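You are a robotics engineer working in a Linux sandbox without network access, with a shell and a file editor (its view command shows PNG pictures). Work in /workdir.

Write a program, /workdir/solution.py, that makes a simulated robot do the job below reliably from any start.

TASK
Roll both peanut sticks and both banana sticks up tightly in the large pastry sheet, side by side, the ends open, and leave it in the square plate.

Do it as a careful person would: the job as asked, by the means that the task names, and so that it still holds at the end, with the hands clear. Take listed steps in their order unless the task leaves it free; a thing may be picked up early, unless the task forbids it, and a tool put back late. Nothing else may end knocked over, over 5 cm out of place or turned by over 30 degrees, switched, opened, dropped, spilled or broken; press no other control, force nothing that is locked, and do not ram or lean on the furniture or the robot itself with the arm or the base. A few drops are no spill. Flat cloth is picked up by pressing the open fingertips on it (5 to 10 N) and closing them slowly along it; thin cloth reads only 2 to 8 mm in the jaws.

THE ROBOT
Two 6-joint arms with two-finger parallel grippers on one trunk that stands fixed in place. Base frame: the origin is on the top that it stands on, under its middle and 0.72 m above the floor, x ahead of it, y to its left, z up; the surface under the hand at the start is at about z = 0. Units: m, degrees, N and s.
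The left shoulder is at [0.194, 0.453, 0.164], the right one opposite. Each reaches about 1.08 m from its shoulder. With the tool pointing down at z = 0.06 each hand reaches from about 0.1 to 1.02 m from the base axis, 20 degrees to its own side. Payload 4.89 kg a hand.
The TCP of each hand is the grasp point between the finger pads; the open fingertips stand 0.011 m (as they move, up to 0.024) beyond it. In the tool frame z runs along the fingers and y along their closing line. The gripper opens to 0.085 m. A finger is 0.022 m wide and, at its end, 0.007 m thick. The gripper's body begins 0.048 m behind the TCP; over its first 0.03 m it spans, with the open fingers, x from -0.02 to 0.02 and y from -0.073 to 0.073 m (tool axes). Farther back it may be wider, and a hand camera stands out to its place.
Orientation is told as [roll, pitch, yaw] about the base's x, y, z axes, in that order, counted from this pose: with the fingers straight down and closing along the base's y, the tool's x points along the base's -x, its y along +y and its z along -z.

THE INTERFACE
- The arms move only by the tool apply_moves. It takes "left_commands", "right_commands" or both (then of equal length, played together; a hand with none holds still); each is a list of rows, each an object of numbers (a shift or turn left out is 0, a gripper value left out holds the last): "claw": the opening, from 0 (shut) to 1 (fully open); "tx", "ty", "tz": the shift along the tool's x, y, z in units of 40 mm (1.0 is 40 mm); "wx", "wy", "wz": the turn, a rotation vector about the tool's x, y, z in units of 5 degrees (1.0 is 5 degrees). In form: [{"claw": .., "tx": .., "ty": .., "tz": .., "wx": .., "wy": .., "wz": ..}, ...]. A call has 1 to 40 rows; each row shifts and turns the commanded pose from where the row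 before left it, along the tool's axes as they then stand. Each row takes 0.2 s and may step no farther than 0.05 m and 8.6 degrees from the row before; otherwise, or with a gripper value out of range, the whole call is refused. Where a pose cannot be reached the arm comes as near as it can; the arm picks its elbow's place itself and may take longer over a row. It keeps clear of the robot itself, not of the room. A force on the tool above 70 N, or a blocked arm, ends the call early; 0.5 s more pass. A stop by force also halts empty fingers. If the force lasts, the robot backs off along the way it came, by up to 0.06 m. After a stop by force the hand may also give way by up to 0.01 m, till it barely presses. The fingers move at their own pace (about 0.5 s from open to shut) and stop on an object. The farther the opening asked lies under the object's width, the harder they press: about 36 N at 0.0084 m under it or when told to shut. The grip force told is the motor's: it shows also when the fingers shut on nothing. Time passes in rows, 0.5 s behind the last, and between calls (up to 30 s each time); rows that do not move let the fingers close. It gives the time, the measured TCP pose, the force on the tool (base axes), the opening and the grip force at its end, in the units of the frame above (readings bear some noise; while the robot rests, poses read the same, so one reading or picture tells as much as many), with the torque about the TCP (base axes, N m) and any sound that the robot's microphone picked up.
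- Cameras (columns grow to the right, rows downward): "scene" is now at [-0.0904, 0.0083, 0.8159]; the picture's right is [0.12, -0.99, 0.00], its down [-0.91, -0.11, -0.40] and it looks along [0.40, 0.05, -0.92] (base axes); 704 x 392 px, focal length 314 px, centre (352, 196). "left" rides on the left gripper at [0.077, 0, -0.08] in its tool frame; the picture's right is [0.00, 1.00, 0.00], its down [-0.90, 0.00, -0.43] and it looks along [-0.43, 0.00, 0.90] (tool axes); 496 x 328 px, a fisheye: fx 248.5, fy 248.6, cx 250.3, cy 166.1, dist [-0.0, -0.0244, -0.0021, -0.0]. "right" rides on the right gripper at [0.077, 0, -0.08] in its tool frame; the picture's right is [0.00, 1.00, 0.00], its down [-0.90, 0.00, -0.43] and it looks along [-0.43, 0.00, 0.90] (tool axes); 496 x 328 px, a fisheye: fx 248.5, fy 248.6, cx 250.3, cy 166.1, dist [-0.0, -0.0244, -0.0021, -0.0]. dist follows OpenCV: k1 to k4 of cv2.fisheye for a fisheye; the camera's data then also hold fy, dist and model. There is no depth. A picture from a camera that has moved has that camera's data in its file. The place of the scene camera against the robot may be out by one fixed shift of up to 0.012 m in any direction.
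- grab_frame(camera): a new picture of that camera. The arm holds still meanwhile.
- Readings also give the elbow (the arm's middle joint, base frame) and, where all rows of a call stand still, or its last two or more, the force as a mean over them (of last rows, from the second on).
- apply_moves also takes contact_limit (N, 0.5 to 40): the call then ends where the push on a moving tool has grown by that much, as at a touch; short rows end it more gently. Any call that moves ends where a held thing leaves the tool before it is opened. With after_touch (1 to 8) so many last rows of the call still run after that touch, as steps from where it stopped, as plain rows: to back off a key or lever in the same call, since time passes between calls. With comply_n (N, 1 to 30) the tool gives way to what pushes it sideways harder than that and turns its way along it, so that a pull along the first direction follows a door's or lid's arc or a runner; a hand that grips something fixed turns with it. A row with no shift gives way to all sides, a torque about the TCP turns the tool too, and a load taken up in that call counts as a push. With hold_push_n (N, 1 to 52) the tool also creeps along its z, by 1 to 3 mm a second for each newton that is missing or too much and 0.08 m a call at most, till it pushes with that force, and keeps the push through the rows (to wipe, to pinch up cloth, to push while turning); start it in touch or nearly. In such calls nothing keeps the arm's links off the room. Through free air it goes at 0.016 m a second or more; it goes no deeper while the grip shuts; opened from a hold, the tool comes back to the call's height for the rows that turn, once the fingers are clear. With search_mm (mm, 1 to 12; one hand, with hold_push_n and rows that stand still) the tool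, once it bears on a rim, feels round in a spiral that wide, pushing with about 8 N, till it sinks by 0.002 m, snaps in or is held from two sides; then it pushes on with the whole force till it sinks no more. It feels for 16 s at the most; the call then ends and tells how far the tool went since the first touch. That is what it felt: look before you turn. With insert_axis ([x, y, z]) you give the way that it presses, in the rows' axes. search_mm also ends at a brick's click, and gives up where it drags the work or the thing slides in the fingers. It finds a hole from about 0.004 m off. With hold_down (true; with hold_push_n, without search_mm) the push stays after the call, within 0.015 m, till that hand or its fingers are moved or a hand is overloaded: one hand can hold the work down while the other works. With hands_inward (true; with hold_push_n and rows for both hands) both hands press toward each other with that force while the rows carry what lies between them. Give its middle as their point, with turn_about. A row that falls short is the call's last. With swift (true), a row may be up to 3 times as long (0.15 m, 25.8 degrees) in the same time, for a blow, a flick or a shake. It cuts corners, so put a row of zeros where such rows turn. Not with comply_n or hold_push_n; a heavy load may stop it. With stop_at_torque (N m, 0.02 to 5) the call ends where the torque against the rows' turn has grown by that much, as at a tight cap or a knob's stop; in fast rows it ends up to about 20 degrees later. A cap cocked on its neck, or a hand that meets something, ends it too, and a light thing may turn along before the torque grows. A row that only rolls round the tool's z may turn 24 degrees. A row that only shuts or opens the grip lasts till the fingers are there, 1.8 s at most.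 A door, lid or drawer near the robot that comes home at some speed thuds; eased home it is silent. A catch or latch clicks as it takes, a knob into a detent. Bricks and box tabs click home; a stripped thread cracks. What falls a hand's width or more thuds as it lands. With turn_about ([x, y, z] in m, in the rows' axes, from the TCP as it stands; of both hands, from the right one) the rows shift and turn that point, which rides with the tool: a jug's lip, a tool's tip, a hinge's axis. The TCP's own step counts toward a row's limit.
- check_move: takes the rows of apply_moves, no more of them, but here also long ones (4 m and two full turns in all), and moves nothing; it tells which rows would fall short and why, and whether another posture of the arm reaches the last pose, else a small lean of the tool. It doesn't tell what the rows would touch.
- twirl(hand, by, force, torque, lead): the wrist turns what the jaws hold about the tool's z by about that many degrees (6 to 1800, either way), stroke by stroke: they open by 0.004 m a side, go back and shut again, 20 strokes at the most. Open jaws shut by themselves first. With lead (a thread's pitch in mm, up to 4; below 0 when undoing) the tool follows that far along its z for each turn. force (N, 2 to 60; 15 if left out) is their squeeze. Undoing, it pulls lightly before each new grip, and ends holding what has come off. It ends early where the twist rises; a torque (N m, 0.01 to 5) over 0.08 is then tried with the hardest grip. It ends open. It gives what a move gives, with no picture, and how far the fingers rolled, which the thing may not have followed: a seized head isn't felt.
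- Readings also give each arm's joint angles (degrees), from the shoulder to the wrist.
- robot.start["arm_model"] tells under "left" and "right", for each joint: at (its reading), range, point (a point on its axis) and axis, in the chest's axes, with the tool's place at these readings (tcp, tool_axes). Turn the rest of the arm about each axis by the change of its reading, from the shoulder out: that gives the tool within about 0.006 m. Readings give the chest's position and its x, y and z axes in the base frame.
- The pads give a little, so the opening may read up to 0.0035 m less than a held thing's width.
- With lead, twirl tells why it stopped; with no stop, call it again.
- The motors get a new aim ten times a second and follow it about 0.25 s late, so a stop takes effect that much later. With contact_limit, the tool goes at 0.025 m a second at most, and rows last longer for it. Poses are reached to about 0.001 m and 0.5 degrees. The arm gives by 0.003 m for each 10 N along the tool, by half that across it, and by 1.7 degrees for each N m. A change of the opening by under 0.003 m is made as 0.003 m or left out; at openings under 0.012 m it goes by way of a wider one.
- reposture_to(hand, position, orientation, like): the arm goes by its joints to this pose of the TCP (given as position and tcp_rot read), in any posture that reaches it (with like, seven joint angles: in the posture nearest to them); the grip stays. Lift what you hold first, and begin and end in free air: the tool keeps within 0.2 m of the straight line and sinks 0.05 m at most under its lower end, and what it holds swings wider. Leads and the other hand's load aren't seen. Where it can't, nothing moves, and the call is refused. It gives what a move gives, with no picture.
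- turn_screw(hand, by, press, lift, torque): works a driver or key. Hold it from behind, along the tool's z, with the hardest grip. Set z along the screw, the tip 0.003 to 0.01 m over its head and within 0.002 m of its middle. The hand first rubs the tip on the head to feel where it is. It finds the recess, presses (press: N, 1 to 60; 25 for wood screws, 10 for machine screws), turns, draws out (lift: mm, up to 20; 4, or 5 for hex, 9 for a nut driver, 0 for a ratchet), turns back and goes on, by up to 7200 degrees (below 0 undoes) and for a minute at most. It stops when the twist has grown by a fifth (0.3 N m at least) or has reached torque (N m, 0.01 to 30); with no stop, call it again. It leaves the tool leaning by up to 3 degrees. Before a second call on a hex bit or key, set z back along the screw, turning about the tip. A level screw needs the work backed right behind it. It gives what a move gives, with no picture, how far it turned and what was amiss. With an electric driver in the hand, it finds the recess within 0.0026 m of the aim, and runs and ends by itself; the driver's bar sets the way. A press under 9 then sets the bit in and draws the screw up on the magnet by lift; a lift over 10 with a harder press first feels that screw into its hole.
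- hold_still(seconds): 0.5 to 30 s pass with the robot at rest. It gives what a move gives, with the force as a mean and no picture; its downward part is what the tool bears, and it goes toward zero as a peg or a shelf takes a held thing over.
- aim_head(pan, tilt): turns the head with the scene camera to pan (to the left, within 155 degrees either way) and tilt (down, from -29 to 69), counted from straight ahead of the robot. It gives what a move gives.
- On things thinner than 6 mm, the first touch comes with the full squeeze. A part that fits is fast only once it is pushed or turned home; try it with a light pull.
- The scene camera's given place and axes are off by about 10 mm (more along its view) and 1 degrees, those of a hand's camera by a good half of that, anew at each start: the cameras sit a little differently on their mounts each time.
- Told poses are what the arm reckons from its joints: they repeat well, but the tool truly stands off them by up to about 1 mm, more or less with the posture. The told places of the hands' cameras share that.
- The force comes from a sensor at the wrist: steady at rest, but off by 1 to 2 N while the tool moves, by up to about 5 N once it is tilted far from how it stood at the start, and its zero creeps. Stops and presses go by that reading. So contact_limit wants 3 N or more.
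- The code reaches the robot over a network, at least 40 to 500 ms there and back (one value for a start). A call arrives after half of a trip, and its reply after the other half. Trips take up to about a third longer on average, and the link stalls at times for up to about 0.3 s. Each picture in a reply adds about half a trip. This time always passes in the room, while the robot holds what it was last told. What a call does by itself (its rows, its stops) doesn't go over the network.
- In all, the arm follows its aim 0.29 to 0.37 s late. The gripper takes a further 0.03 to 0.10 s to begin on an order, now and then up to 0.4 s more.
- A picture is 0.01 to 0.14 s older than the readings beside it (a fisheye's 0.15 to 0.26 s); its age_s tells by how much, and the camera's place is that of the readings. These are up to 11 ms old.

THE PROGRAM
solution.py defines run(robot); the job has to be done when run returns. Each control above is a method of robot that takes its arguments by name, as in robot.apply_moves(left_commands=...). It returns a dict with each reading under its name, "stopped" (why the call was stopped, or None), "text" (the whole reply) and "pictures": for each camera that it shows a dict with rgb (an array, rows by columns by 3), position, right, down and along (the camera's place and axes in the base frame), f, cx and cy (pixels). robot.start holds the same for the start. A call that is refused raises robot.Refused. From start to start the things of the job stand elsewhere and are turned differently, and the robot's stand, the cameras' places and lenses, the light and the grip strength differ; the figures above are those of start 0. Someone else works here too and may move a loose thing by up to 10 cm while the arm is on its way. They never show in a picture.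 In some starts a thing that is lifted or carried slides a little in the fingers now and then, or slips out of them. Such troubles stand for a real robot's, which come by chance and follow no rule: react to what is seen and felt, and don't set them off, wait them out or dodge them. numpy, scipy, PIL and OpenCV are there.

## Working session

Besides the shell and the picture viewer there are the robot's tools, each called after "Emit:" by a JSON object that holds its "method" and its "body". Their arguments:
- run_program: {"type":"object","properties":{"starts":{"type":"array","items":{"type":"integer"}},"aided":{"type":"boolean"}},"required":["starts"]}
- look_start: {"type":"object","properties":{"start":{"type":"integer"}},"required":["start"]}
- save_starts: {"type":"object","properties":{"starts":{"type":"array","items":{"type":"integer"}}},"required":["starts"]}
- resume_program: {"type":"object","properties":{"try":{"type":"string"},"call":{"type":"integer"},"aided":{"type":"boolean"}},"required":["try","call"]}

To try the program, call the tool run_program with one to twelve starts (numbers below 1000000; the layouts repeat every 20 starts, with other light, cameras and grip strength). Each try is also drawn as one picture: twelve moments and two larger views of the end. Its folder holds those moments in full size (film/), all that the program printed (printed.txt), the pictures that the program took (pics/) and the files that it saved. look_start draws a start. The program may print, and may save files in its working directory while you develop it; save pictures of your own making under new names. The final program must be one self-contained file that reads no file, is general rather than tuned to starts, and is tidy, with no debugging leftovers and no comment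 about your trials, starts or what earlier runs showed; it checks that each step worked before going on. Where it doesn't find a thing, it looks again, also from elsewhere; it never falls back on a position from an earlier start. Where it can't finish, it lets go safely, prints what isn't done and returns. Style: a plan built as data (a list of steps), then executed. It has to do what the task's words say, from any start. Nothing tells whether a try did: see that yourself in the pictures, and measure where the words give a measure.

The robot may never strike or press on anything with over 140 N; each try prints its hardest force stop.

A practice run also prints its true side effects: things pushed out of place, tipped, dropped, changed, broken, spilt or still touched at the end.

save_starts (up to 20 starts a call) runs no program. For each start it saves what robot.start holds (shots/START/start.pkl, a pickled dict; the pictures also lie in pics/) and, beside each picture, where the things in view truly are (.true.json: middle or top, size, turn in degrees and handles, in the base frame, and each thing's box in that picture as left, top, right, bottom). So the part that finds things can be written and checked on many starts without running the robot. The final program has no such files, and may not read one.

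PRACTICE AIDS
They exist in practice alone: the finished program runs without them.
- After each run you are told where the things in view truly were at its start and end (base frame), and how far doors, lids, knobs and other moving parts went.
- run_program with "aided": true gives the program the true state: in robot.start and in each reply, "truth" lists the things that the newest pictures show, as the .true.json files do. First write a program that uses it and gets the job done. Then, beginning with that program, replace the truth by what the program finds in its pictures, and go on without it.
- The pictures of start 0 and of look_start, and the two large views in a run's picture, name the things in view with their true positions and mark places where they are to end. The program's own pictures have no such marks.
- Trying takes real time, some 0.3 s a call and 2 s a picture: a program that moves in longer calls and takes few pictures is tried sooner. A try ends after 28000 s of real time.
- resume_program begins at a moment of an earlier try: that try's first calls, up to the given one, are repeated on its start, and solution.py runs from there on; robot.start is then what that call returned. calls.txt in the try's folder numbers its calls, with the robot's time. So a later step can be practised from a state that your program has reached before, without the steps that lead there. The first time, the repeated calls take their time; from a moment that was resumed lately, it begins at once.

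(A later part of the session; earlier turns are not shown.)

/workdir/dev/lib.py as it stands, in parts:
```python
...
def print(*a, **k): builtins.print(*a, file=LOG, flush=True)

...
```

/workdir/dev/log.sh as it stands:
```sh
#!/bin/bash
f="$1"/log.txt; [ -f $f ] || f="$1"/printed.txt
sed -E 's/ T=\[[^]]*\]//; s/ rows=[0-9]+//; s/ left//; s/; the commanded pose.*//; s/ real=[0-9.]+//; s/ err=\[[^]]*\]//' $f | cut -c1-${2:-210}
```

```bash
cd /workdir; ls runs | tail -30; ls runs/039_*/ | head -60; cat dev/log.sh >/dev/null; bash dev/log.sh $(ls -d runs/039_* | head -1) 190; cat shots/0/pics/000_scene.true.json | head -c 5000
```

```text
030_start6
031_start6
032_start0
032_start10
032_start12
032_start13
032_start14
032_start15
032_start16
032_start4
032_start7
033_start12
034_start12
035_start6
036_start6
037_start6
038_start0
038_start1
038_start13
038_start14
038_start15
038_start4
038_start7
038_start8
039_start0
039_start13
039_start14
039_start15
039_start7
039_start8
runs/039_start0/:
calls.txt
film
film.png
log.txt
pics
printed.txt
s50.pkl
s50.png
solution.py
v_cal0.pkl
v_cal0.png
v_cal1.pkl
v_cal1.png
v_cal2.pkl
v_cal2.png
v_carry0.pkl
v_carry0.png
v_carry1.pkl
v_carry1.png
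v_crimp.pkl
v_crimp.png
v_crimp2.pkl
v_crimp2.png
v_drag.pkl
v_drag.png
v_end.pkl
v_end.png
v_foldA.pkl
v_foldA.png
v_foldB.pkl
v_foldB.png
v_plate.pkl
v_plate.png
v_stack0.pkl
v_stack0.png
v_stack1.pkl
v_stack1.png
v_tray0.pkl
v_tray0.png
v_tray1.pkl
v_tray1.png
v_twist.pkl
v_twist.png
v_twist2.pkl
v_twist2.png

runs/039_start13/:
calls.txt
film
film.png
log.txt
pics
printed.txt
s50.pkl
s50.png
solution.py
v_cal0.pkl
v_cal0.png
v_cal1.pkl
layout 0 c [0.18125 0.062   0.008  ] psi 6.945967620762811 a 72 both 1
[1]  t=5.6 p=[0.3793 0.2491 0.2601] rot=[0.2, -0.1, 0.0] F=[-0.2, 0.1, -0.6] w=0.0851 gf=0.0 stop=None
[1]  right t=5.6 p=[ 0.2802 -0.1897  0.3401] rot=[0.0, -0.1, -19.9] F=[0.1, -0.6, 0.3] w=0.0851 gf=0.0 stop=None
[2] park right t=9.4 p=[-0.1731 -0.2565  0.3402] rot=[0.1, -0.1, -19.9] F=[0.2, 0.0, -0.2] w=0.0851 gf=0.0 
[3]  t=11.9 p=[0.1806 0.062  0.1994] rot=[0.2, 0.1, 7.0] F=[0.0, 0.2, -0.1] w=0.0851 gf=0.1 
[5]  t=14.4 p=[0.1811 0.0621 0.2001] rot=[0.0, 0.3, -173.1] F=[0.1, -0.2, -0.4] w=0.0851 gf=0.1 
[7]  t=16.4 p=[0.1816 0.0616 0.1488] rot=[-0.3, -0.1, -86.0] F=[0.0, 0.0, 0.1] w=0.0851 gf=0.0 
[9] down t=19.3 p=[0.19   0.0549 0.0301] rot=[0.0, -0.2, -86.1] F=[-1.2, 0.5, 6.2] w=0.0504 gf=0.4 
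[10] twist t=22.4 p=[0.1899 0.0545 0.0301] rot=[0.0, -0.4, 9.0] F=[0.7, 0.3, 5.9] w=0.0504 gf=0.5 
[11] up t=23.5 p=[0.1903 0.056  0.0673] rot=[-0.1, 0.4, 10.0] F=[-0.2, 0.1, -0.5] w=0.0504 gf=0.1 
[12]  t=24.8 p=[0.1828 0.0458 0.1705] rot=[-0.3, -0.3, 6.7] F=[0.3, -0.4, -0.8] w=0.0851 gf=0.0 
    sheet [[-16, 58, 5], [-10, -68, 7], [188, -58, 8], [182, 67, 8]] top 0.009 open 1.0
     [('p', 381, -46, 12, 0.0, 0), ('p', 340, -41, 12, 0.0, 0), ('b', 299, -36, 12, 0.0, 0), ('b', 258, -31, 12, 0.0, 0)]
th-psi 92.7 overhang 12.9
[14] to edge t=28.1 p=[ 0.2005 -0.0555  0.0354] rot=[20.0, 0.0, 9.4] F=[0.0, 1.0, 0.6] w=0.0224 gf=0.0 
[15] scoop t=31.6 p=[ 0.2001 -0.0531  0.0359] rot=[35.0, -0.2, 9.7] F=[-1.2, 1.9, 1.4] w=0.0018 gf=35.6 
[16] crimp t=34.5 p=[ 0.1978 -0.0364  0.0333] rot=[0.0, -0.3, 9.8] F=[-1.1, 0.7, 4.3] w=0.001 gf=35.7 
[17] open t=37.0 p=[ 0.1977 -0.0361  0.084 ] rot=[0.0, -0.3, 9.8] F=[0.1, -0.3, -0.9] w=0.0262 gf=0.1 
[18]  t=38.5 p=[0.182  0.0466 0.1691] rot=[-0.3, -0.3, 7.1] F=[0.2, -0.4, -0.2] w=0.0851 gf=0.1 
    sheet [[-13, 56, 21], [-8, -65, 22], [188, -58, 8], [182, 67, 8]] top 0.022 open 1.0
     [('p', 381, -46, 12, 0.0, 0), ('p', 340, -41, 12, 0.0, 0), ('b', 299, -36, 12, 0.0, 0), ('b', 258, -31, 12, 0.0, 0)]
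th-psi 92.7 overhang 13.3
[20] down t=40.5 p=[0.1835 0.0465 0.0302] rot=[0.3, 0.1, 12.4] F=[-0.2, 0.7, 3.3] w=0.0504 gf=0.2 
[21] twist t=46.0 p=[0.1849 0.0461 0.0301] rot=[-0.1, 0.1, -175.3] F=[2.8, -0.5, 5.2] w=0.0508 gf=1.4 
[22] up t=47.1 p=[0.1818 0.0469 0.0665] rot=[-0.3, -0.4, -175.8] F=[0.3, 0.2, -0.5] w=0.0504 gf=0.1 
[23]  t=49.6 p=[0.1822 0.0468 0.0663] rot=[-0.2, 0.1, 7.0] F=[0.1, -0.6, -0.3] w=0.0504 gf=0.1 
[24]  t=51.0 p=[0.1829 0.0463 0.1703] rot=[-0.3, 0.0, 7.0] F=[-0.1, -0.1, -0.8] w=0.0851 gf=0.0 
    sheet [[197, -24, 21], [157, 90, 22], [-27, 28, 0], [13, -90, 8]] top 0.022 open 0.99
     [('p', 381, -46, 12, 0.0, 0), ('p', 340, -41, 12, 0.0, 0), ('b', 299, -36, 12, 0.0, 0), ('b', 258, -31, 12, 0.0, 0)]
th-psi 108.4 overhang 7.0
[26] down t=53.0 p=[0.1831 0.0464 0.03  ] rot=[-0.1, -0.1, 25.0] F=[-0.3, 0.3, 6.3] w=0.0504 gf=0.7 
[27] drag t=54.7 p=[0.1824 0.045  0.0299] rot=[0.0, 0.1, 7.3] F=[0.0, -0.7, 5.1] w=0.0508 gf=1.6 
[28] up t=55.8 p=[0.1836 0.047  0.0671] rot=[-0.1, 0.0, 6.8] F=[-0.3, 0.2, -0.8] w=0.0504 gf=0.1 
[29]  t=57.1 p=[0.182  0.0453 0.1704] rot=[-0.1, 0.0, 6.8] F=[-0.7, -0.4, -0.6] w=0.0851 gf=0.0 
    sheet [[185, -52, 22], [177, 69, 22], [-17, 58, 3], [-9, -67, 7]] top 0.022 open 0.99
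     [('p', 381, -46, 12, 0.0, 0), ('p', 340, -41, 12, 0.0, 0), ('b', 299, -36, 12, 0.0, 0), ('b', 258, -31, 12, 0.0, 0)]
th-psi 93.6 overhang 12.9
[31] to edge t=59.6 p=[ 0.2007 -0.0544  0.0338] rot=[20.1, -0.3, 10.5] F=[-0.3, 0.4, 1.1] w=0.0224 gf=0.0 
[32] scoop t=63.0 p=[ 0.2001 -0.0532  0.0368] rot=[35.0, -0.1, 10.5] F=[-1.0, 1.7, 1.0] w=0.0018 gf=35.8 
[33] crimp t=66.1 p=[ 0.1967 -0.0369  0.0331] rot=[0.0, 0.2, 10.6] F=[-4.5, 6.0, 16.3] w=0.0018 gf=35.5 
[34] open t=68.6 p=[ 0.1964 -0.0365  0.0839] rot=[0.1, 0.2, 10.6] F=[-0.6, 0.1, -0.9] w=0.0262 gf=0.0 
[35]  t=70.1 p=[0.1832 0.0469 0.1691] rot=[-0.1, 0.3, 6.9] F=[-0.3, 0.0, -0.2] w=0.0851 gf=0.0 
    sheet [[185, -52, 21], [177, 69, 22], [-15, 54, 0], [-3, -60, 30]] top 0.03 open 0.95
     [('p', 381, -46, 12, 0.0, 0), ('p', 340, -41, 12, 0.0, 0), ('b', 299, -36, 12, 0.0, 0), ('b', 258, -31, 12, 0.0, 0)]
th-psi 96.1 overhang 9.2
CHECK lean 20 hand would fall short: row 1, 2 (row 1: the arm would meet the robot's body; short by 0.057 m and 4.0 degrees; no clear posture reaches the last pose from here; it does with th
CHECK lean 28 hand would fall short: row 1, 2 (row 1: the arm would meet the robot's body; short by 0.015 m and 1.0 degrees; no clear posture reaches the last pose from here; it does with th
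CHECK lean 36 ok
[40] over t=72.8 p=[0.1929 0.3233 0.086 ] rot=[-0.1, 36.0, 0.2] F=[0.1, -1.1, 0.3] w=0.0851 gf=0.1 
[42] gather t=76.8 p=[0.2018 0.3228 0.0314] rot=[0.1, 36.0, -0.1] F=[0.3, -0.6, -0.6] w=0.0325 gf=2.9 
[43] carry t=79.6 p=[0.1864 0.0587 0.0772] rot=[0.6, 35.8, 10.8] F=[-0.2, -0.6, -1.0] w=0.0325 gf=3.2 
[45] place t=83.0 p=[0.1871 0.0585 0.0869] rot=[-0.6, 36.0, 10.5] F=[0.1, -1.1, -0.8] w=0.0385 gf=0.1 
[46]  t=84.7 p=[0.1797 0.0571 0.1297] rot=[-0.6, 0.0, 10.7] F=[0.0, 0.3, -0.5] w=0.0851 gf=0.1 
    sheet [[195, -60, 21], [194, 61, 22], [1, 58, 0], [6, -57, 30]] top 0.03 open 0.95
     [('p', 118, 1, 17, 11.0, 0), ('p', 101, 1, 17, 11.0, 0), ('b', 309, -51, 12, 0.0, 0), ('b', 269, -44, 12, 0.0, 0)]
CHECK lean 20 ok
[49] over t=86.9 p=[0.19   0.2414 0.082 ] rot=[-0.6, 20.0, 0.0] F=[0.5, -0.6, 0.1] w=0.0851 gf=0.0 
[51] gather t=90.7 p=[0.1933 0.2418 0.0322] rot=[0.1, 20.0, 0.1] F=[0.1, -0.3, -0.9] w=0.0315 gf=2.6 
[52] carry t=93.1 p=[0.1795 0.0568 0.0934] rot=[0.4, 19.7, 10.6] F=[0.0, 0.0, -1.1] w=0.0315 gf=3.1 
[54] place t=96.4 p=[0.1784 0.0576 0.1025] rot=[0.2, 20.1, 10.5] F=[-0.1, -1.3, -0.6] w=0.0385 gf=0.1 
[55]  t=97.7 p=[0.18   0.0565 0.1304] rot=[-0.4, 0.1, 10.5] F=[0.1, -0.4, -0.3] w=0.0851 gf=0.1 
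    sheet [[195, -60, 21], [194, 61, 22], [1, 58, 0], [6, -57, 30]] top 0.03 open 0.95
     [('p', 119, 1, 16, 11.0, 1), ('p', 101, 1, 16, 11.0, 0), ('b', 119, 1, 33, 10.0, 1), ('b', 102, 1, 33, 10.0, 1)]
[57] square t=101.0 p=[0.1795 0.0566 0.0346] rot=[0.2, -0.2, 11.0] F=[0.3, -0.1, -0.7] w=0.0325 gf=3.4 
[58] leave t=103.1 p=[0.1792 0.0569 0.0823] rot=[0.2, -0.2, 11.0] F=[-0.1, -0.1, -0.4] w=0.0392 gf=0.0 
[59] shut t=106.6 p=[0.1655 0.1293 0.0355] rot=[0.3, -0.2, 11.0] F=[0.5, -0.1, -0.3] w=0.0018 gf=36.3 
CHECK tilt 60 ok
[61] arc t=110.4 p=[0.1854 0.0265 0.0619] rot=[60.2, -0.1, 10.5] F=[-2.3, 3.2, 1.8] w=0.001 gf=36.1 
[62] open t=113.5 p=[0.1826 0.0372 0.0997] rot=[0.2, -0.2, 10.9] F=[-0.1, 0.0, -0.4] w=0.014 gf=0.1 
[63]  t=115.2 p=[0.1788 0.056  0.1395] rot=[0.1, -0.3, 10.9] F=[-0.3, -0.1, -0.4] w=0.0851 gf=0.1 
    sheet [[108, 58, 38], [103, -62, 39], [195, -58, 0], [192, 57, 30]] top 0.047 open 0.66
     [('p', 79, -1, 17, 11.0, 0), ('p', 96, -1, 17, 11.0, 0), ('b', 79, -1, 33, 11.0, 0), ('b', 96, 0, 33, 11.0, 0)]
[65] shut t=119.2 p=[ 0.1967 -0.0373  0.0352] rot=[0.2, 0.0, 10.4] F=[-0.1, -0.2, -0.4] w=0.0018 gf=36.0 
CHECK tilt 60 hand would fall short: row 2 (row 2: the arm would meet the robot's body; short by 0.043 m and 33.0 degrees; no clear posture reaches the last pose from here; it does with the 
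CHECK tilt 52 hand would fall short: row 2 (row 2: the arm would meet the robot's body; short by 0.037 m and 25.0 degrees; no clear posture reaches the last pose from here; it does with the 
CHECK tilt 45 hand would fall short: row 2 (row 2: the arm would meet the robot's body; short by 0.031 m and 19.0 degrees; no clear posture reaches the last pose from here; it does with the 
CHECK tilt 39 hand would fall short: row 2 (row 2: the arm would meet the robot's body; short by 0.025 m and 14.0 degrees; another posture of the arm reaches the last pose)
CHECK tilt 33 hand would fall short: row 2 (row 2: the arm would meet the robot's body; short by 0.018 m and 9.0 degrees; another posture of the arm reaches the last pose)
CHECK tilt 26 hand would fall short: row 2 (row 2: the arm would meet the robot's body; short by 0.008 m and 3.0 degrees; no clear posture reaches the last pose from here; it does with the t
CHECK tilt 20 ok
[73] arc t=123.5 p=[0.1724 0.0952 0.0692] rot=[-19.7, 0.3, 10.3] F=[-0.5, -0.8, -1.1] w=0.0018 gf=35.4 
[74] open t=125.8 p=[0.1716 0.0995 0.0891] rot=[0.2, 0.1, 10.4] F=[-0.2, -0.1, -0.6] w=0.0403 gf=0.1 
[75]  t=127.5 p=[0.1797 0.0566 0.14  ] rot=[0.2, 0.1, 10.4] F=[0.0, -0.1, -0.6] w=0.0851 gf=0.0 
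    sheet [[95, -59, 40], [99, 62, 40], [145, 60, 46], [145, -56, 21]] top 0.047 open 0.29
     [('p', 119, 1, 17, 11.0, 0), ('p', 102, 1, 17, 11.0, 0), ('b', 120, 1, 33, 11.0, 0), ('b', 102, 0, 33, 11.0, 0)]
[77] grip t=131.3 p=[0.1795 0.0567 0.0359] rot=[0.4, 0.2, 10.4] F=[0.0, 0.2, -1.2] w=0.0353 gf=4.6 
[78] regrip 33.3 t=133.0 p=[0.1789 0.0571 0.0352] rot=[0.4, 0.1, 10.4] F=[0.0, -0.1, -0.3] w=0.0347 gf=7.3 
[79] carry t=136.3 p=[ 0.42   -0.1584  0.0824] rot=[-0.4, 0.4, -57.1] F=[-0.8, 0.1, -1.3] w=0.0347 gf=7.2 
[81] down t=137.9 p=[ 0.4203 -0.1572  0.0317] rot=[0.1, -0.3, -57.1] F=[-0.3, -0.6, -0.9] w=0.0347 gf=6.3 
[82] release t=140.2 p=[ 0.4197 -0.1574  0.1208] rot=[0.2, -0.4, -57.1] F=[-0.3, 0.1, -0.3] w=0.0851 gf=0.1 
    sheet [[-18, -58, 35], [-12, 63, 36], [38, 57, 34], [24, -58, 14]] top 0.043 open 0.26
     [('p', 9, 2, 13, -57.0, 0), ('p', -8, 2, 13, -57.0, 0), ('b', 8, 0, 29, -58.0, 0), ('b', -9, 1, 29, -58.0, 0)]
CHECK obs ok
[85] observer t=142.0 p=[ 0.3703 -0.0813  0.0895] rot=[0.4, -19.8, -57.2] F=[-0.7, -0.2, -0.7] w=0.0851 gf=0.1 
{"time_s": 0.0, "things": [{"name": "plate", "top": [0.43, -0.151, 0.004], "size": [0.137, 0.137], "yaw": 90.0}, {"name": "large pastry sheet", "centre": [0.181, 0.062, 0.008], "corners": [[0.075, 0.112, 0.008], [0.091, -0.012, 0.008], [0.287, 0.012, 0.008], [0.272, 0.136, 0.008]], "top_z": 0.008, "own_corners": [[0.075, 0.112, 0.008], [0.091, -0.012, 0.008], [0.287, 0.012, 0.008], [0.272, 0.136, 0.008]], "lies_open": 1.0, "box": [318, 185, 367, 256]}, {"name": "peanut stick", "centre": [0.193, 0.344, 0.012], "size": [0.095, 0.016, 0.016], "yaw": 0.0, "tilt": 0, "foot_top_z": [0.004, 0.02], "box": [235, 184, 250, 217]}, {"name": "peanut stick", "centre": [0.193, 0.303, 0.012], "size": [0.095, 0.016, 0.016], "yaw": 0.0,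 "tilt": 0, "foot_top_z": [0.004, 0.02], "box": [250, 186, 264, 219]}, {"name": "banana stick", "centre": [0.193, 0.262, 0.012], "size": [0.095, 0.016, 0.016], "yaw": 0.0, "tilt": 0, "foot_top_z": [0.004, 0.02], "box": [265, 188, 279, 221]}, {"name": "banana stick", "centre": [0.193, 0.221, 0.012], "size": [0.095, 0.016, 0.016], "yaw": 0.0, "tilt": 0, "foot_top_z": [0.004, 0.02], "box": [280, 190, 293, 223]}, {"name": "wide bowl", "centre": [0.412, 0.073, 0.041], "size": [0.158, 0.158, 0.082], "yaw": 90.0, "tilt": 0, "foot_top_z": [0.0, 0.082], "box": [323, 108, 381, 161]}, {"name": "pastry wrapper", "centre": [0.433, 0.06, 0.011], "corners": [[0.405, 0.077, 0.008], [0.416, 0.039, 0.01], [0.46, 0.041, 0.022], [0.446, 0.085, 0.009]], "top_z": 0.022, "own_corners": [[0.46, 0.041, 0.022], [0.446, 0.085, 0.009], [0.405, 0.077, 0.008], [0.416, 0.039, 0.01]], "lies_open": 1.0, "box": [350, 131, 365, 146]}, {"name": "pastry wrapper", "centre": [0.448, 0.088, 0.01], "corners": [[0.431, 0.107, 0.004], [0.431, 0.062, 0.004], [0.467, 0.068, 0.02], [0.458, 0.111, 0.027]], "top_z": 0.027, "own_corners": [[0.467, 0.068, 0.02], [0.458, 0.111, 0.027], [0.431, 0.107, 0.004], [0.431, 0.062, 0.004]], "lies_open": 0.93, "box": [341, 128, 354, 140]}, {"name": "pastry wrapper", "centre": [0.43, 0.066, 0.009], "corners": [[0.398, 0.084, 0.006], [0.412, 0.042, 0.008], [0.464, 0.048, 0.023], [0.443, 0.091, 0.008]], "top_z": 0.023, "own_corners": [[0.464, 0.048, 0.023], [0.443, 0.091, 0.008], [0.398, 0.084, 0.006], [0.412, 0.042, 0.008]], "lies_open": 1.0}, {"name": "pastry wrapper", "centre": [0.434, 0.073, 0.008], "corners": [[0.402, 0.088, 0.006], [0.414, 0.049, 0.008], [0.467, 0.057, 0.022], [0.449, 0.096, 0.011]], "top_z": 0.022, "own_corners": [[0.467, 0.057, 0.022], [0.449, 0.096, 0.011],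 [0.402, 0.088, 0.006], [0.414, 0.049, 0.008]], "lies_open": 1.0, "box": [346, 128, 360, 148]}, {"name": "pastry wrapper", "centre": [0.419, 0.066, 0.01], "corners": [[0.385, 0.071, 0.006], [0.407, 0.034, 0.01], [0.455, 0.062, 0.014], [0.427, 0.097, 0.006]], "top_z": 0.014, "own_corners": [[0.455, 0.062, 0.014], [0.427, 0.097, 0.006], [0.385, 0.071, 0.006], [0.407, 0.034, 0.01]], "lies_open": 1.0, "box": [345, 133, 365, 153]}, {"name": "pastry wrapper", "centre": [0.425, 0.049, 0.008], "corners": [[0.395, 0.065, 0.005], [0.404, 0.028, 0.01], [0.449, 0.033, 0.019], [0.451, 0.071, 0.006]], "top_z": 0.019, "own_corners": [[0.449, 0.033, 0.019], [0.451, 0.071, 0.006], [0.395, 0.065, 0.005], [0.404, 0.028, 0.01]], "lies_open": 1.0}, {"name": "pastry wrapper", "centre": [0.416, 0.053, 0.009], "corners": [[0.389, 0.069, 0.005], [0.393, 0.031, 0.01], [0.444, 0.036, 0.015], [0.437, 0.075, 0.008]], "top_z": 0.015, "own_corners": [[0.444, 0.036, 0.015], [0.437, 0.075, 0.008], [0.389, 0.069, 0.005], [0.393, 0.031, 0.01]], "lies_open": 1.0, "box": [361, 137, 366, 153]}, {"name": "pastry wrapper", "centre": [0.412, 0.064, 0.01], "corners": [[0.384, 0.075, 0.006], [0.403, 0.034, 0.01], [0.441, 0.054, 0.012], [0.425, 0.09, 0.008]], "top_z": 0.013, "own_corners": [[0.441, 0.054, 0.012], [0.425, 0.09, 0.008], [0.386, 0.077, 0.006], [0.403, 0.034, 0.01]], "lies_open": 1.0, "box": [347, 138, 364, 154]}, {"name": "pastry wrapper", "centre": [0.431, 0.077, 0.007], "corners": [[0.395, 0.085, 0.005], [0.413, 0.05, 0.008], [0.466, 0.066, 0.02], [0.445, 0.106, 0.012]], "top_z": 0.02, "own_corners": [[0.466, 0.066, 0.02], [0.445, 0.106, 0.012], [0.395, 0.085, 0.005], [0.413, 0.05, 0.008]], "lies_open": 1.0, "box": [343, 129, 357, 149]}]}
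```

View /workdir/start0/pics/000_scene.png

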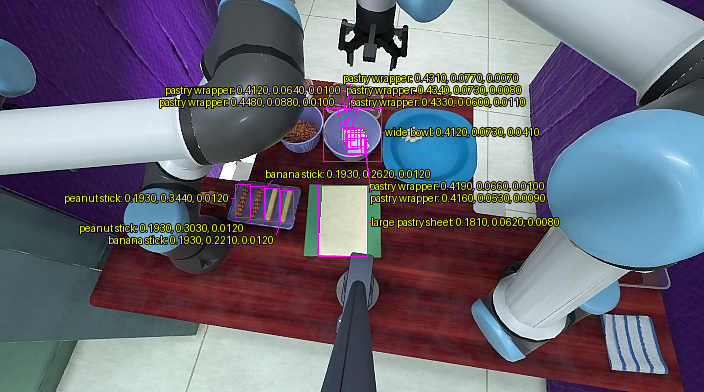

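```bash
cd /workdir; python3 - <<'P'
import cv2,numpy as np
d='runs/039_start7/'
names='v_cal0 v_cal1 v_cal2 v_twist v_crimp v_twist2 v_tray0 v_carry0 v_stack0 v_tray1 v_stack1 v_foldA'.split()
ims=[]
for n in names:
    im=cv2.imread(d+n+'.png'); cv2.putText(im,n,(3,14),0,0.5,(0,255,255),1); ims.append(im)
cv2.imwrite('/tmp/a.png',np.vstack([np.hstack(ims[i:i+3]) for i in range(0,12,3)]))
P
```

```text
(no output)
```

View /tmp/a.png

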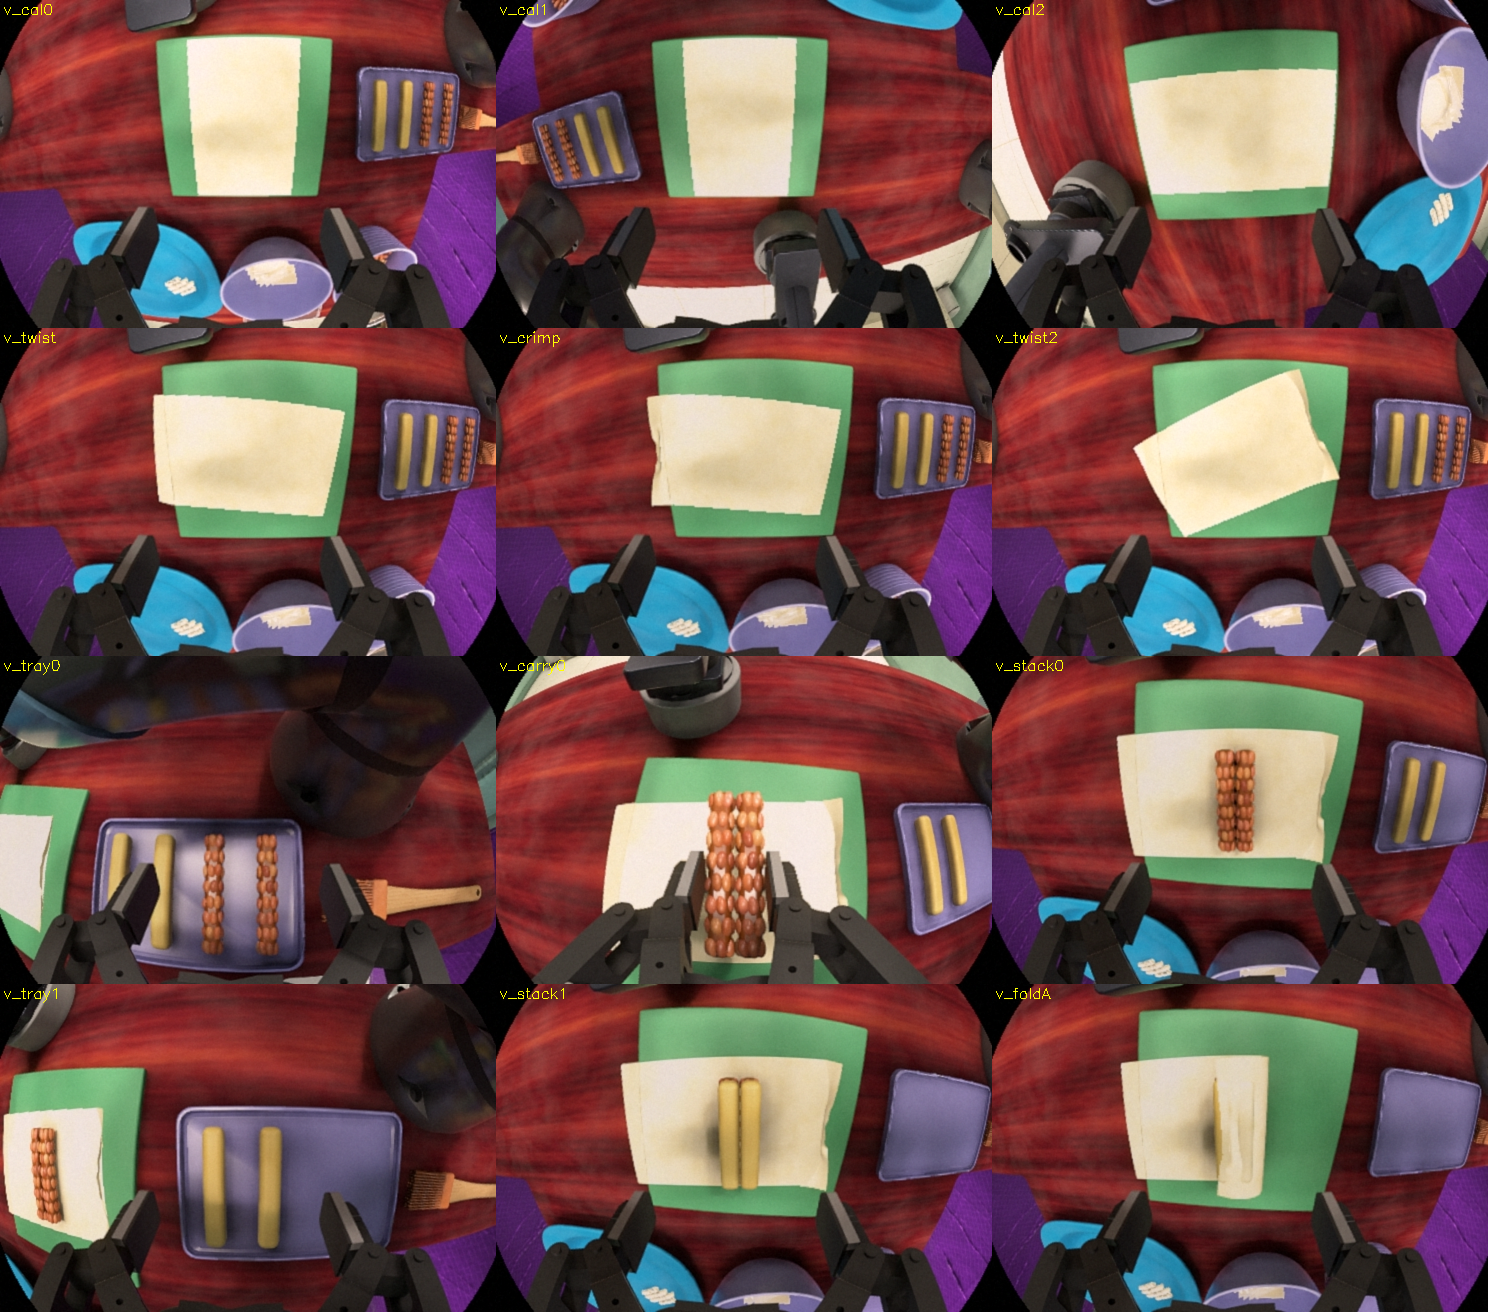

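```bash
cd /workdir; ls runs/*/v_cal0.pkl runs/*/v_twist.pkl | wc -l; ls -d runs/*/ | while read d; do n=$(ls $d/*.pkl 2>/dev/null | wc -l); [ $n -gt 5 ] && echo -n "$(basename $d):$n "; done; echo; python3 - <<'P'
import cv2,numpy as np,glob
ims=[];seen=set()
for f in sorted(glob.glob('runs/*/v_stack0.png'))[::-1]:
    s=f.split('start')[1].split('/')[0]
    if s in seen: continue
    seen.add(s)
    im=cv2.imread(f); cv2.putText(im,f[5:-13],(3,14),0,0.5,(0,255,255),1); ims.append(im)
print(seen)
while len(ims)%4: ims.append(ims[0]*0)
cv2.imwrite('/tmp/a.png',cv2.resize(np.vstack([np.hstack(ims[i:i+4]) for i in range(0,len(ims),4)]),None,fx=0.8,fy=0.8,interpolation=cv2.INTER_AREA))
P
```

```text
122
002_start1:9 003_start3:12 005_start3:14 006_start3:6 007_start3:8 008_start3:9 010_start3:6 012_start3:6 013_start3:8 015_start3:8 017_start3:7 018_start3:8 019_start3:9 021_start3:8 022_start3:9 023_start0:15 023_start1:11 023_start3:25 024_start0:13 024_start1:18 024_start10:11 024_start11:21 024_start13:11 024_start15:11 024_start2:21 024_start4:11 024_start5:21 024_start6:21 024_start8:21 024_start9:21 026_start0:19 026_start10:19 026_start12:19 026_start13:19 026_start14:19 026_start15:19 026_start16:19 026_start17:19 026_start18:19 026_start19:19 026_start4:19 026_start7:19 027_start6:18 028_start10:19 028_start12:18 028_start13:19 028_start14:18 028_start15:19 028_start16:21 028_start17:18 028_start18:18 028_start19:21 028_start4:18 030_start6:14 031_start6:16 032_start0:17 032_start10:18 032_start12:17 032_start13:18 032_start14:17 032_start15:18 032_start16:14 032_start4:18 032_start7:17 034_start12:16 035_start6:18 036_start6:12 037_start6:16 038_start0:19 038_start1:19 038_start13:20 038_start14:19 038_start15:19 038_start4:20 038_start7:20 038_start8:18 039_start0:19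 039_start13:18 039_start14:19 039_start15:18 039_start7:18 039_start8:18 
{'0', '1', '12', '17', '15', '6', '18', '13', '7', '5', '3', '8', '14', '2', '11', '10', '9', '4', '19', '16'}
```

View /tmp/a.png

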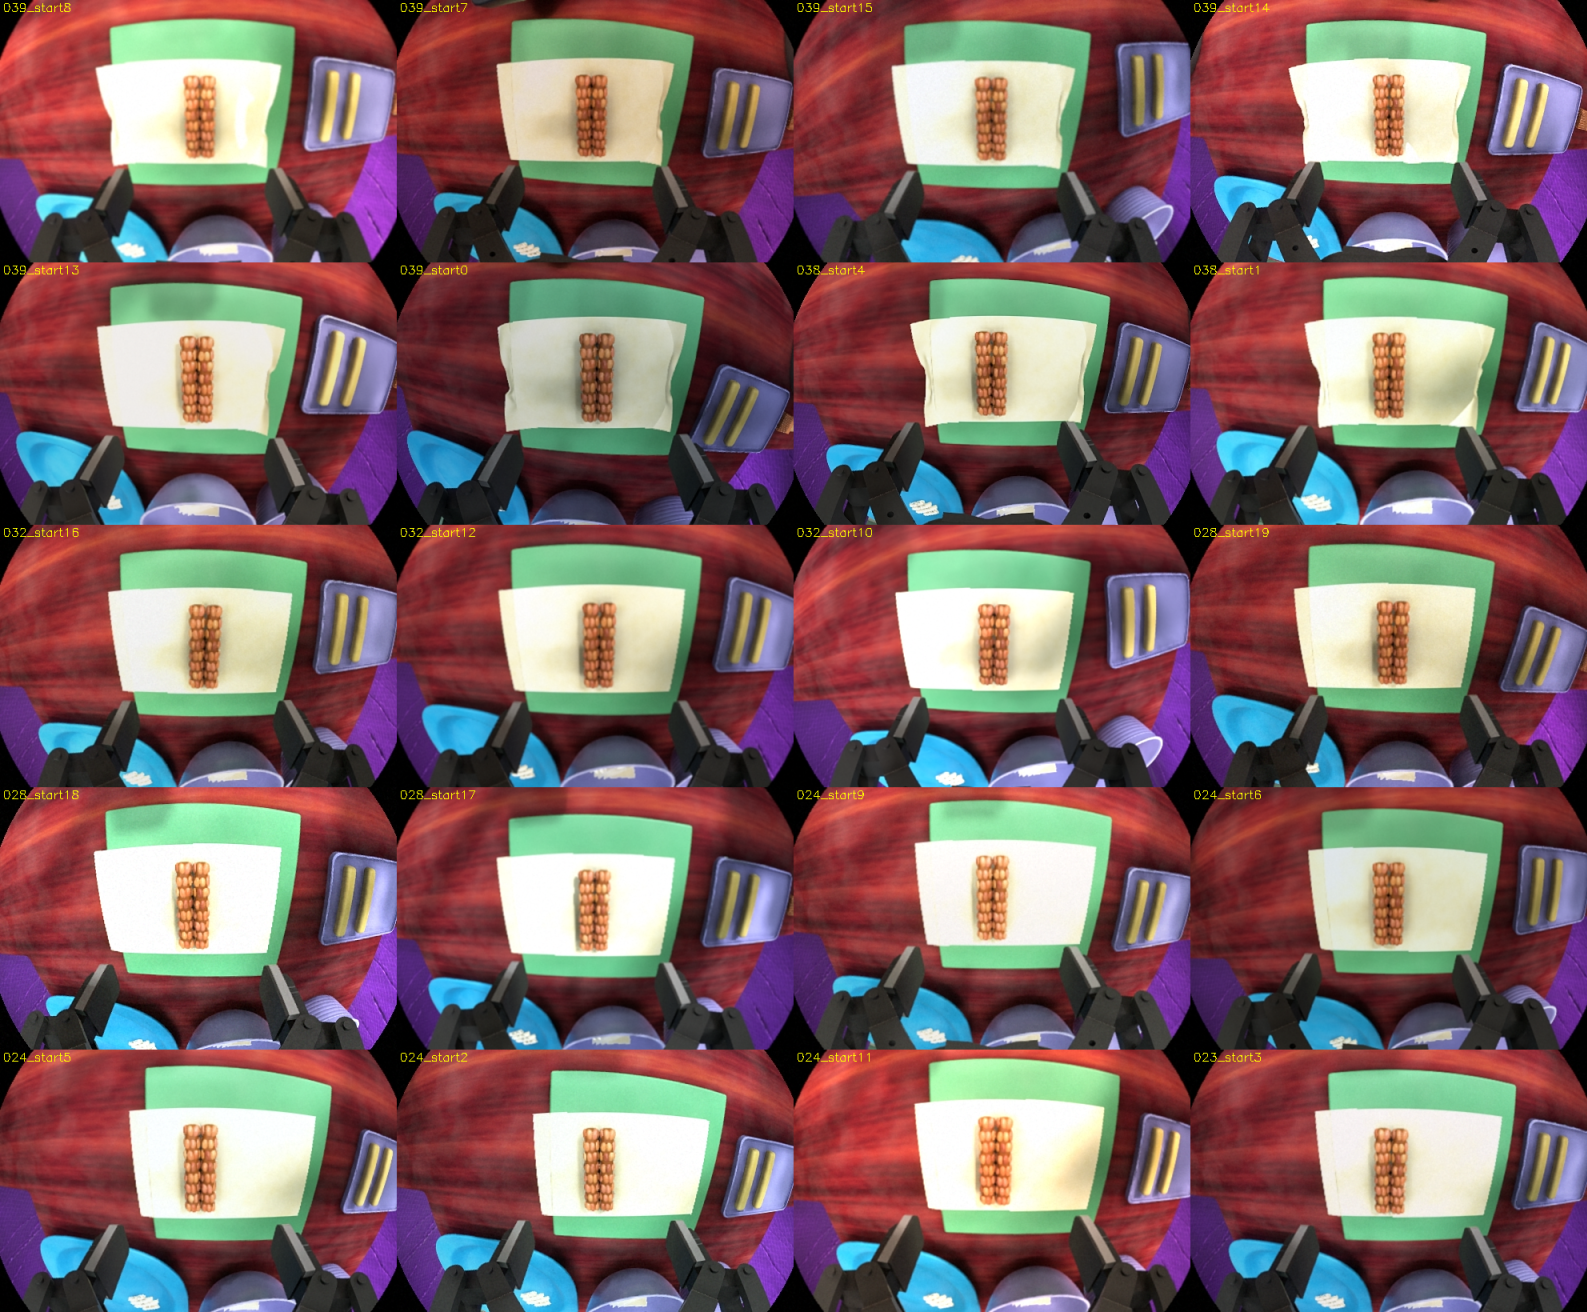

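Emit:
{"method": "save_starts", "body": {"starts": [100,101,102,103,104,105,106,107,108,109,110,111,112,113,114,115,116,117,118,119]}}

```text
shots/100: start.pkl, pics/000_scene.true.json, pics/000_right.true.json, pics/000_left.true.json
shots/101: start.pkl, pics/000_scene.true.json, pics/000_right.true.json, pics/000_left.true.json
shots/102: start.pkl, pics/000_scene.true.json, pics/000_right.true.json, pics/000_left.true.json
shots/103: start.pkl, pics/000_scene.true.json, pics/000_right.true.json, pics/000_left.true.json
shots/104: start.pkl, pics/000_scene.true.json, pics/000_right.true.json, pics/000_left.true.json
shots/105: start.pkl, pics/000_scene.true.json, pics/000_right.true.json, pics/000_left.true.json
shots/106: start.pkl, pics/000_scene.true.json, pics/000_right.true.json, pics/000_left.true.json
shots/107: start.pkl, pics/000_scene.true.json, pics/000_right.true.json, pics/000_left.true.json
shots/108: start.pkl, pics/000_scene.true.json, pics/000_right.true.json, pics/000_left.true.json
shots/109: start.pkl, pics/000_scene.true.json, pics/000_right.true.json, pics/000_left.true.json
shots/110: start.pkl, pics/000_scene.true.json, pics/000_right.true.json, pics/000_left.true.json
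shots/111: start.pkl, pics/000_scene.true.json, pics/000_right.true.json, pics/000_left.true.json
shots/112: start.pkl, pics/000_scene.true.json, pics/000_right.true.json, pics/000_left.true.json
shots/113: start.pkl, pics/000_scene.true.json, pics/000_right.true.json, pics/000_left.true.json
shots/114: start.pkl, pics/000_scene.true.json, pics/000_right.true.json, pics/000_left.true.json
shots/115: start.pkl, pics/000_scene.true.json, pics/000_right.true.json, pics/000_left.true.json
shots/116: start.pkl, pics/000_scene.true.json, pics/000_right.true.json, pics/000_left.true.json
shots/117: start.pkl, pics/000_scene.true.json, pics/000_right.true.json, pics/000_left.true.json
shots/118: start.pkl, pics/000_scene.true.json, pics/000_right.true.json, pics/000_left.true.json
shots/119: start.pkl, pics/000_scene.true.json, pics/000_right.true.json, pics/000_left.true.json
```

```bash
cd /workdir; python3 - <<'P'
import cv2,numpy as np,glob,pickle,json
ims=[]
for s in range(100,120):
    st=pickle.load(open(f'shots/{s}/start.pkl','rb'))
    im=np.ascontiguousarray(st['pictures']['scene']['rgb'][30:330,170:560,::-1]); cv2.putText(im,str(s),(3,14),0,0.5,(0,255,255),1); ims.append(im)
    a=json.load(open(f'shots/{s}/pics/000_scene.true.json'))['things']; b=json.load(open(f'shots/{s-100}/pics/000_scene.true.json'))['things']
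    g=lambda T,n:[t.get('centre',t.get('top')) for t in T if t['name']==n]
    print(s,g(a,'large pastry sheet'),g(b,'large pastry sheet'),g(a,'plate'),[t['yaw'] for t in a if t['name']=='plate'],st['left_position'],st['head pan, tilt'] if 'head pan, tilt' in st else '')
print(st.keys())
cv2.imwrite('/tmp/a.png',np.vstack([np.hstack(ims[i:i+4]) for i in range(0,len(ims),4)]))
P
```

```text
100 [[0.181, 0.062, 0.008]] [[0.181, 0.062, 0.008]] [[0.43, -0.151, 0.004]] [90.0] [0.2661, 0.6567, 0.3065] [13.1, 67.7]
101 [[0.267, 0.051, 0.008]] [[0.267, 0.051, 0.008]] [[0.48, -0.151, 0.004]] [90.0] [0.3084, 0.7809, 0.4272] [6.4, 62.5]
102 [[0.248, 0.0, 0.008]] [[0.248, 0.0, 0.008]] [[0.48, -0.201, 0.004]] [90.0] [0.5347, 0.4607, 0.3046] [9.3, 64.9]
103 [[0.25, 0.001, 0.008]] [[0.25, 0.001, 0.008]] [[0.48, -0.201, 0.004]] [90.0] [0.4282, 0.4168, 0.3162] [-2.0, 62.9]
104 [[0.199, 0.058, 0.008]] [[0.199, 0.058, 0.008]] [[0.43, -0.151, 0.004]] [90.0] [0.2567, 0.6484, 0.3208] [8.8, 65.7]
105 [[0.249, 0.034, 0.008]] [[0.249, 0.034, 0.008]] [[0.48, -0.151, 0.004]] [90.0] [0.4347, 0.4799, 0.2776] [11.5, 62.2]
106 [[0.244, 0.005, 0.008]] [[0.244, 0.005, 0.008]] [[0.48, -0.201, 0.004]] [90.0] [0.4204, 0.4447, 0.2567] [14.6, 67.2]
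107 [[0.184, 0.05, 0.008]] [[0.184, 0.05, 0.008]] [[0.43, -0.151, 0.004]] [90.0] [0.1524, 0.6673, 0.2727] [8.4, 66.6]
108 [[0.246, 0.063, 0.008]] [[0.246, 0.063, 0.008]] [[0.48, -0.151, 0.004]] [90.0] [0.3073, 0.786, 0.4097] [17.7, 58.5]
109 [[0.235, -0.003, 0.008]] [[0.235, -0.003, 0.008]] [[0.48, -0.201, 0.004]] [90.0] [0.4924, 0.5063, 0.3129] [14.2, 66.9]
110 [[0.25, 0.043, 0.008]] [[0.25, 0.043, 0.008]] [[0.48, -0.151, 0.004]] [90.0] [0.2738, 0.664, 0.3131] [7.2, 63.1]
111 [[0.243, 0.052, 0.008]] [[0.243, 0.052, 0.008]] [[0.48, -0.151, 0.004]] [90.0] [0.394, 1.0313, 0.288] [-12.6, 62.8]
112 [[0.269, 0.002, 0.008]] [[0.269, 0.002, 0.008]] [[0.485, -0.203, 0.004]] [90.0] [0.4593, 0.5559, 0.2526] [-1.5, 62.3]
113 [[0.221, -0.03, 0.008]] [[0.221, -0.03, 0.008]] [[0.43, -0.251, 0.004]] [90.0] [0.6128, 0.4573, 0.3158] [8.1, 67.3]
114 [[0.203, -0.035, 0.008]] [[0.203, -0.035, 0.008]] [[0.43, -0.251, 0.004]] [90.0] [0.4489, 0.4079, 0.3397] [3.1, 65.5]
115 [[0.235, -0.013, 0.008]] [[0.235, -0.013, 0.008]] [[0.48, -0.201, 0.004]] [90.0] [0.4693, 0.4314, 0.265] [-3.8, 61.1]
116 [[0.256, 0.012, 0.008]] [[0.256, 0.012, 0.008]] [[0.48, -0.201, 0.004]] [90.0] [0.4592, 0.4909, 0.3277] [12.1, 61.6]
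117 [[0.249, 0.003, 0.008]] [[0.249, 0.003, 0.008]] [[0.48, -0.201, 0.004]] [90.0] [0.549, 0.5136, 0.3415] [6.5, 63.6]
118 [[0.235, -0.007, 0.008]] [[0.235, -0.007, 0.008]] [[0.488, -0.205, 0.004]] [89.0] [0.4888, 0.4488, 0.2556] [11.9, 65.8]
119 [[0.251, -0.006, 0.008]] [[0.251, -0.006, 0.008]] [[0.48, -0.201, 0.004]] [90.0] [0.5324, 0.5014, 0.3035] [1.7, 61.3]
dict_keys(['stopped', 'text', 'time_s', 'left_position', 'left_tcp_rot', 'left_contact_force', 'left_torque', 'left_width', 'left_finger_force', 'left_joint angles', 'left_elbow', 'right_position', 'right_tcp_rot', 'right_contact_force', 'right_torque', 'right_width', 'right_finger_force', 'right_joint angles', 'right_elbow', 'chest position', 'chest axes', 'head pan, tilt', 'pictures', 'arm_model'])
```

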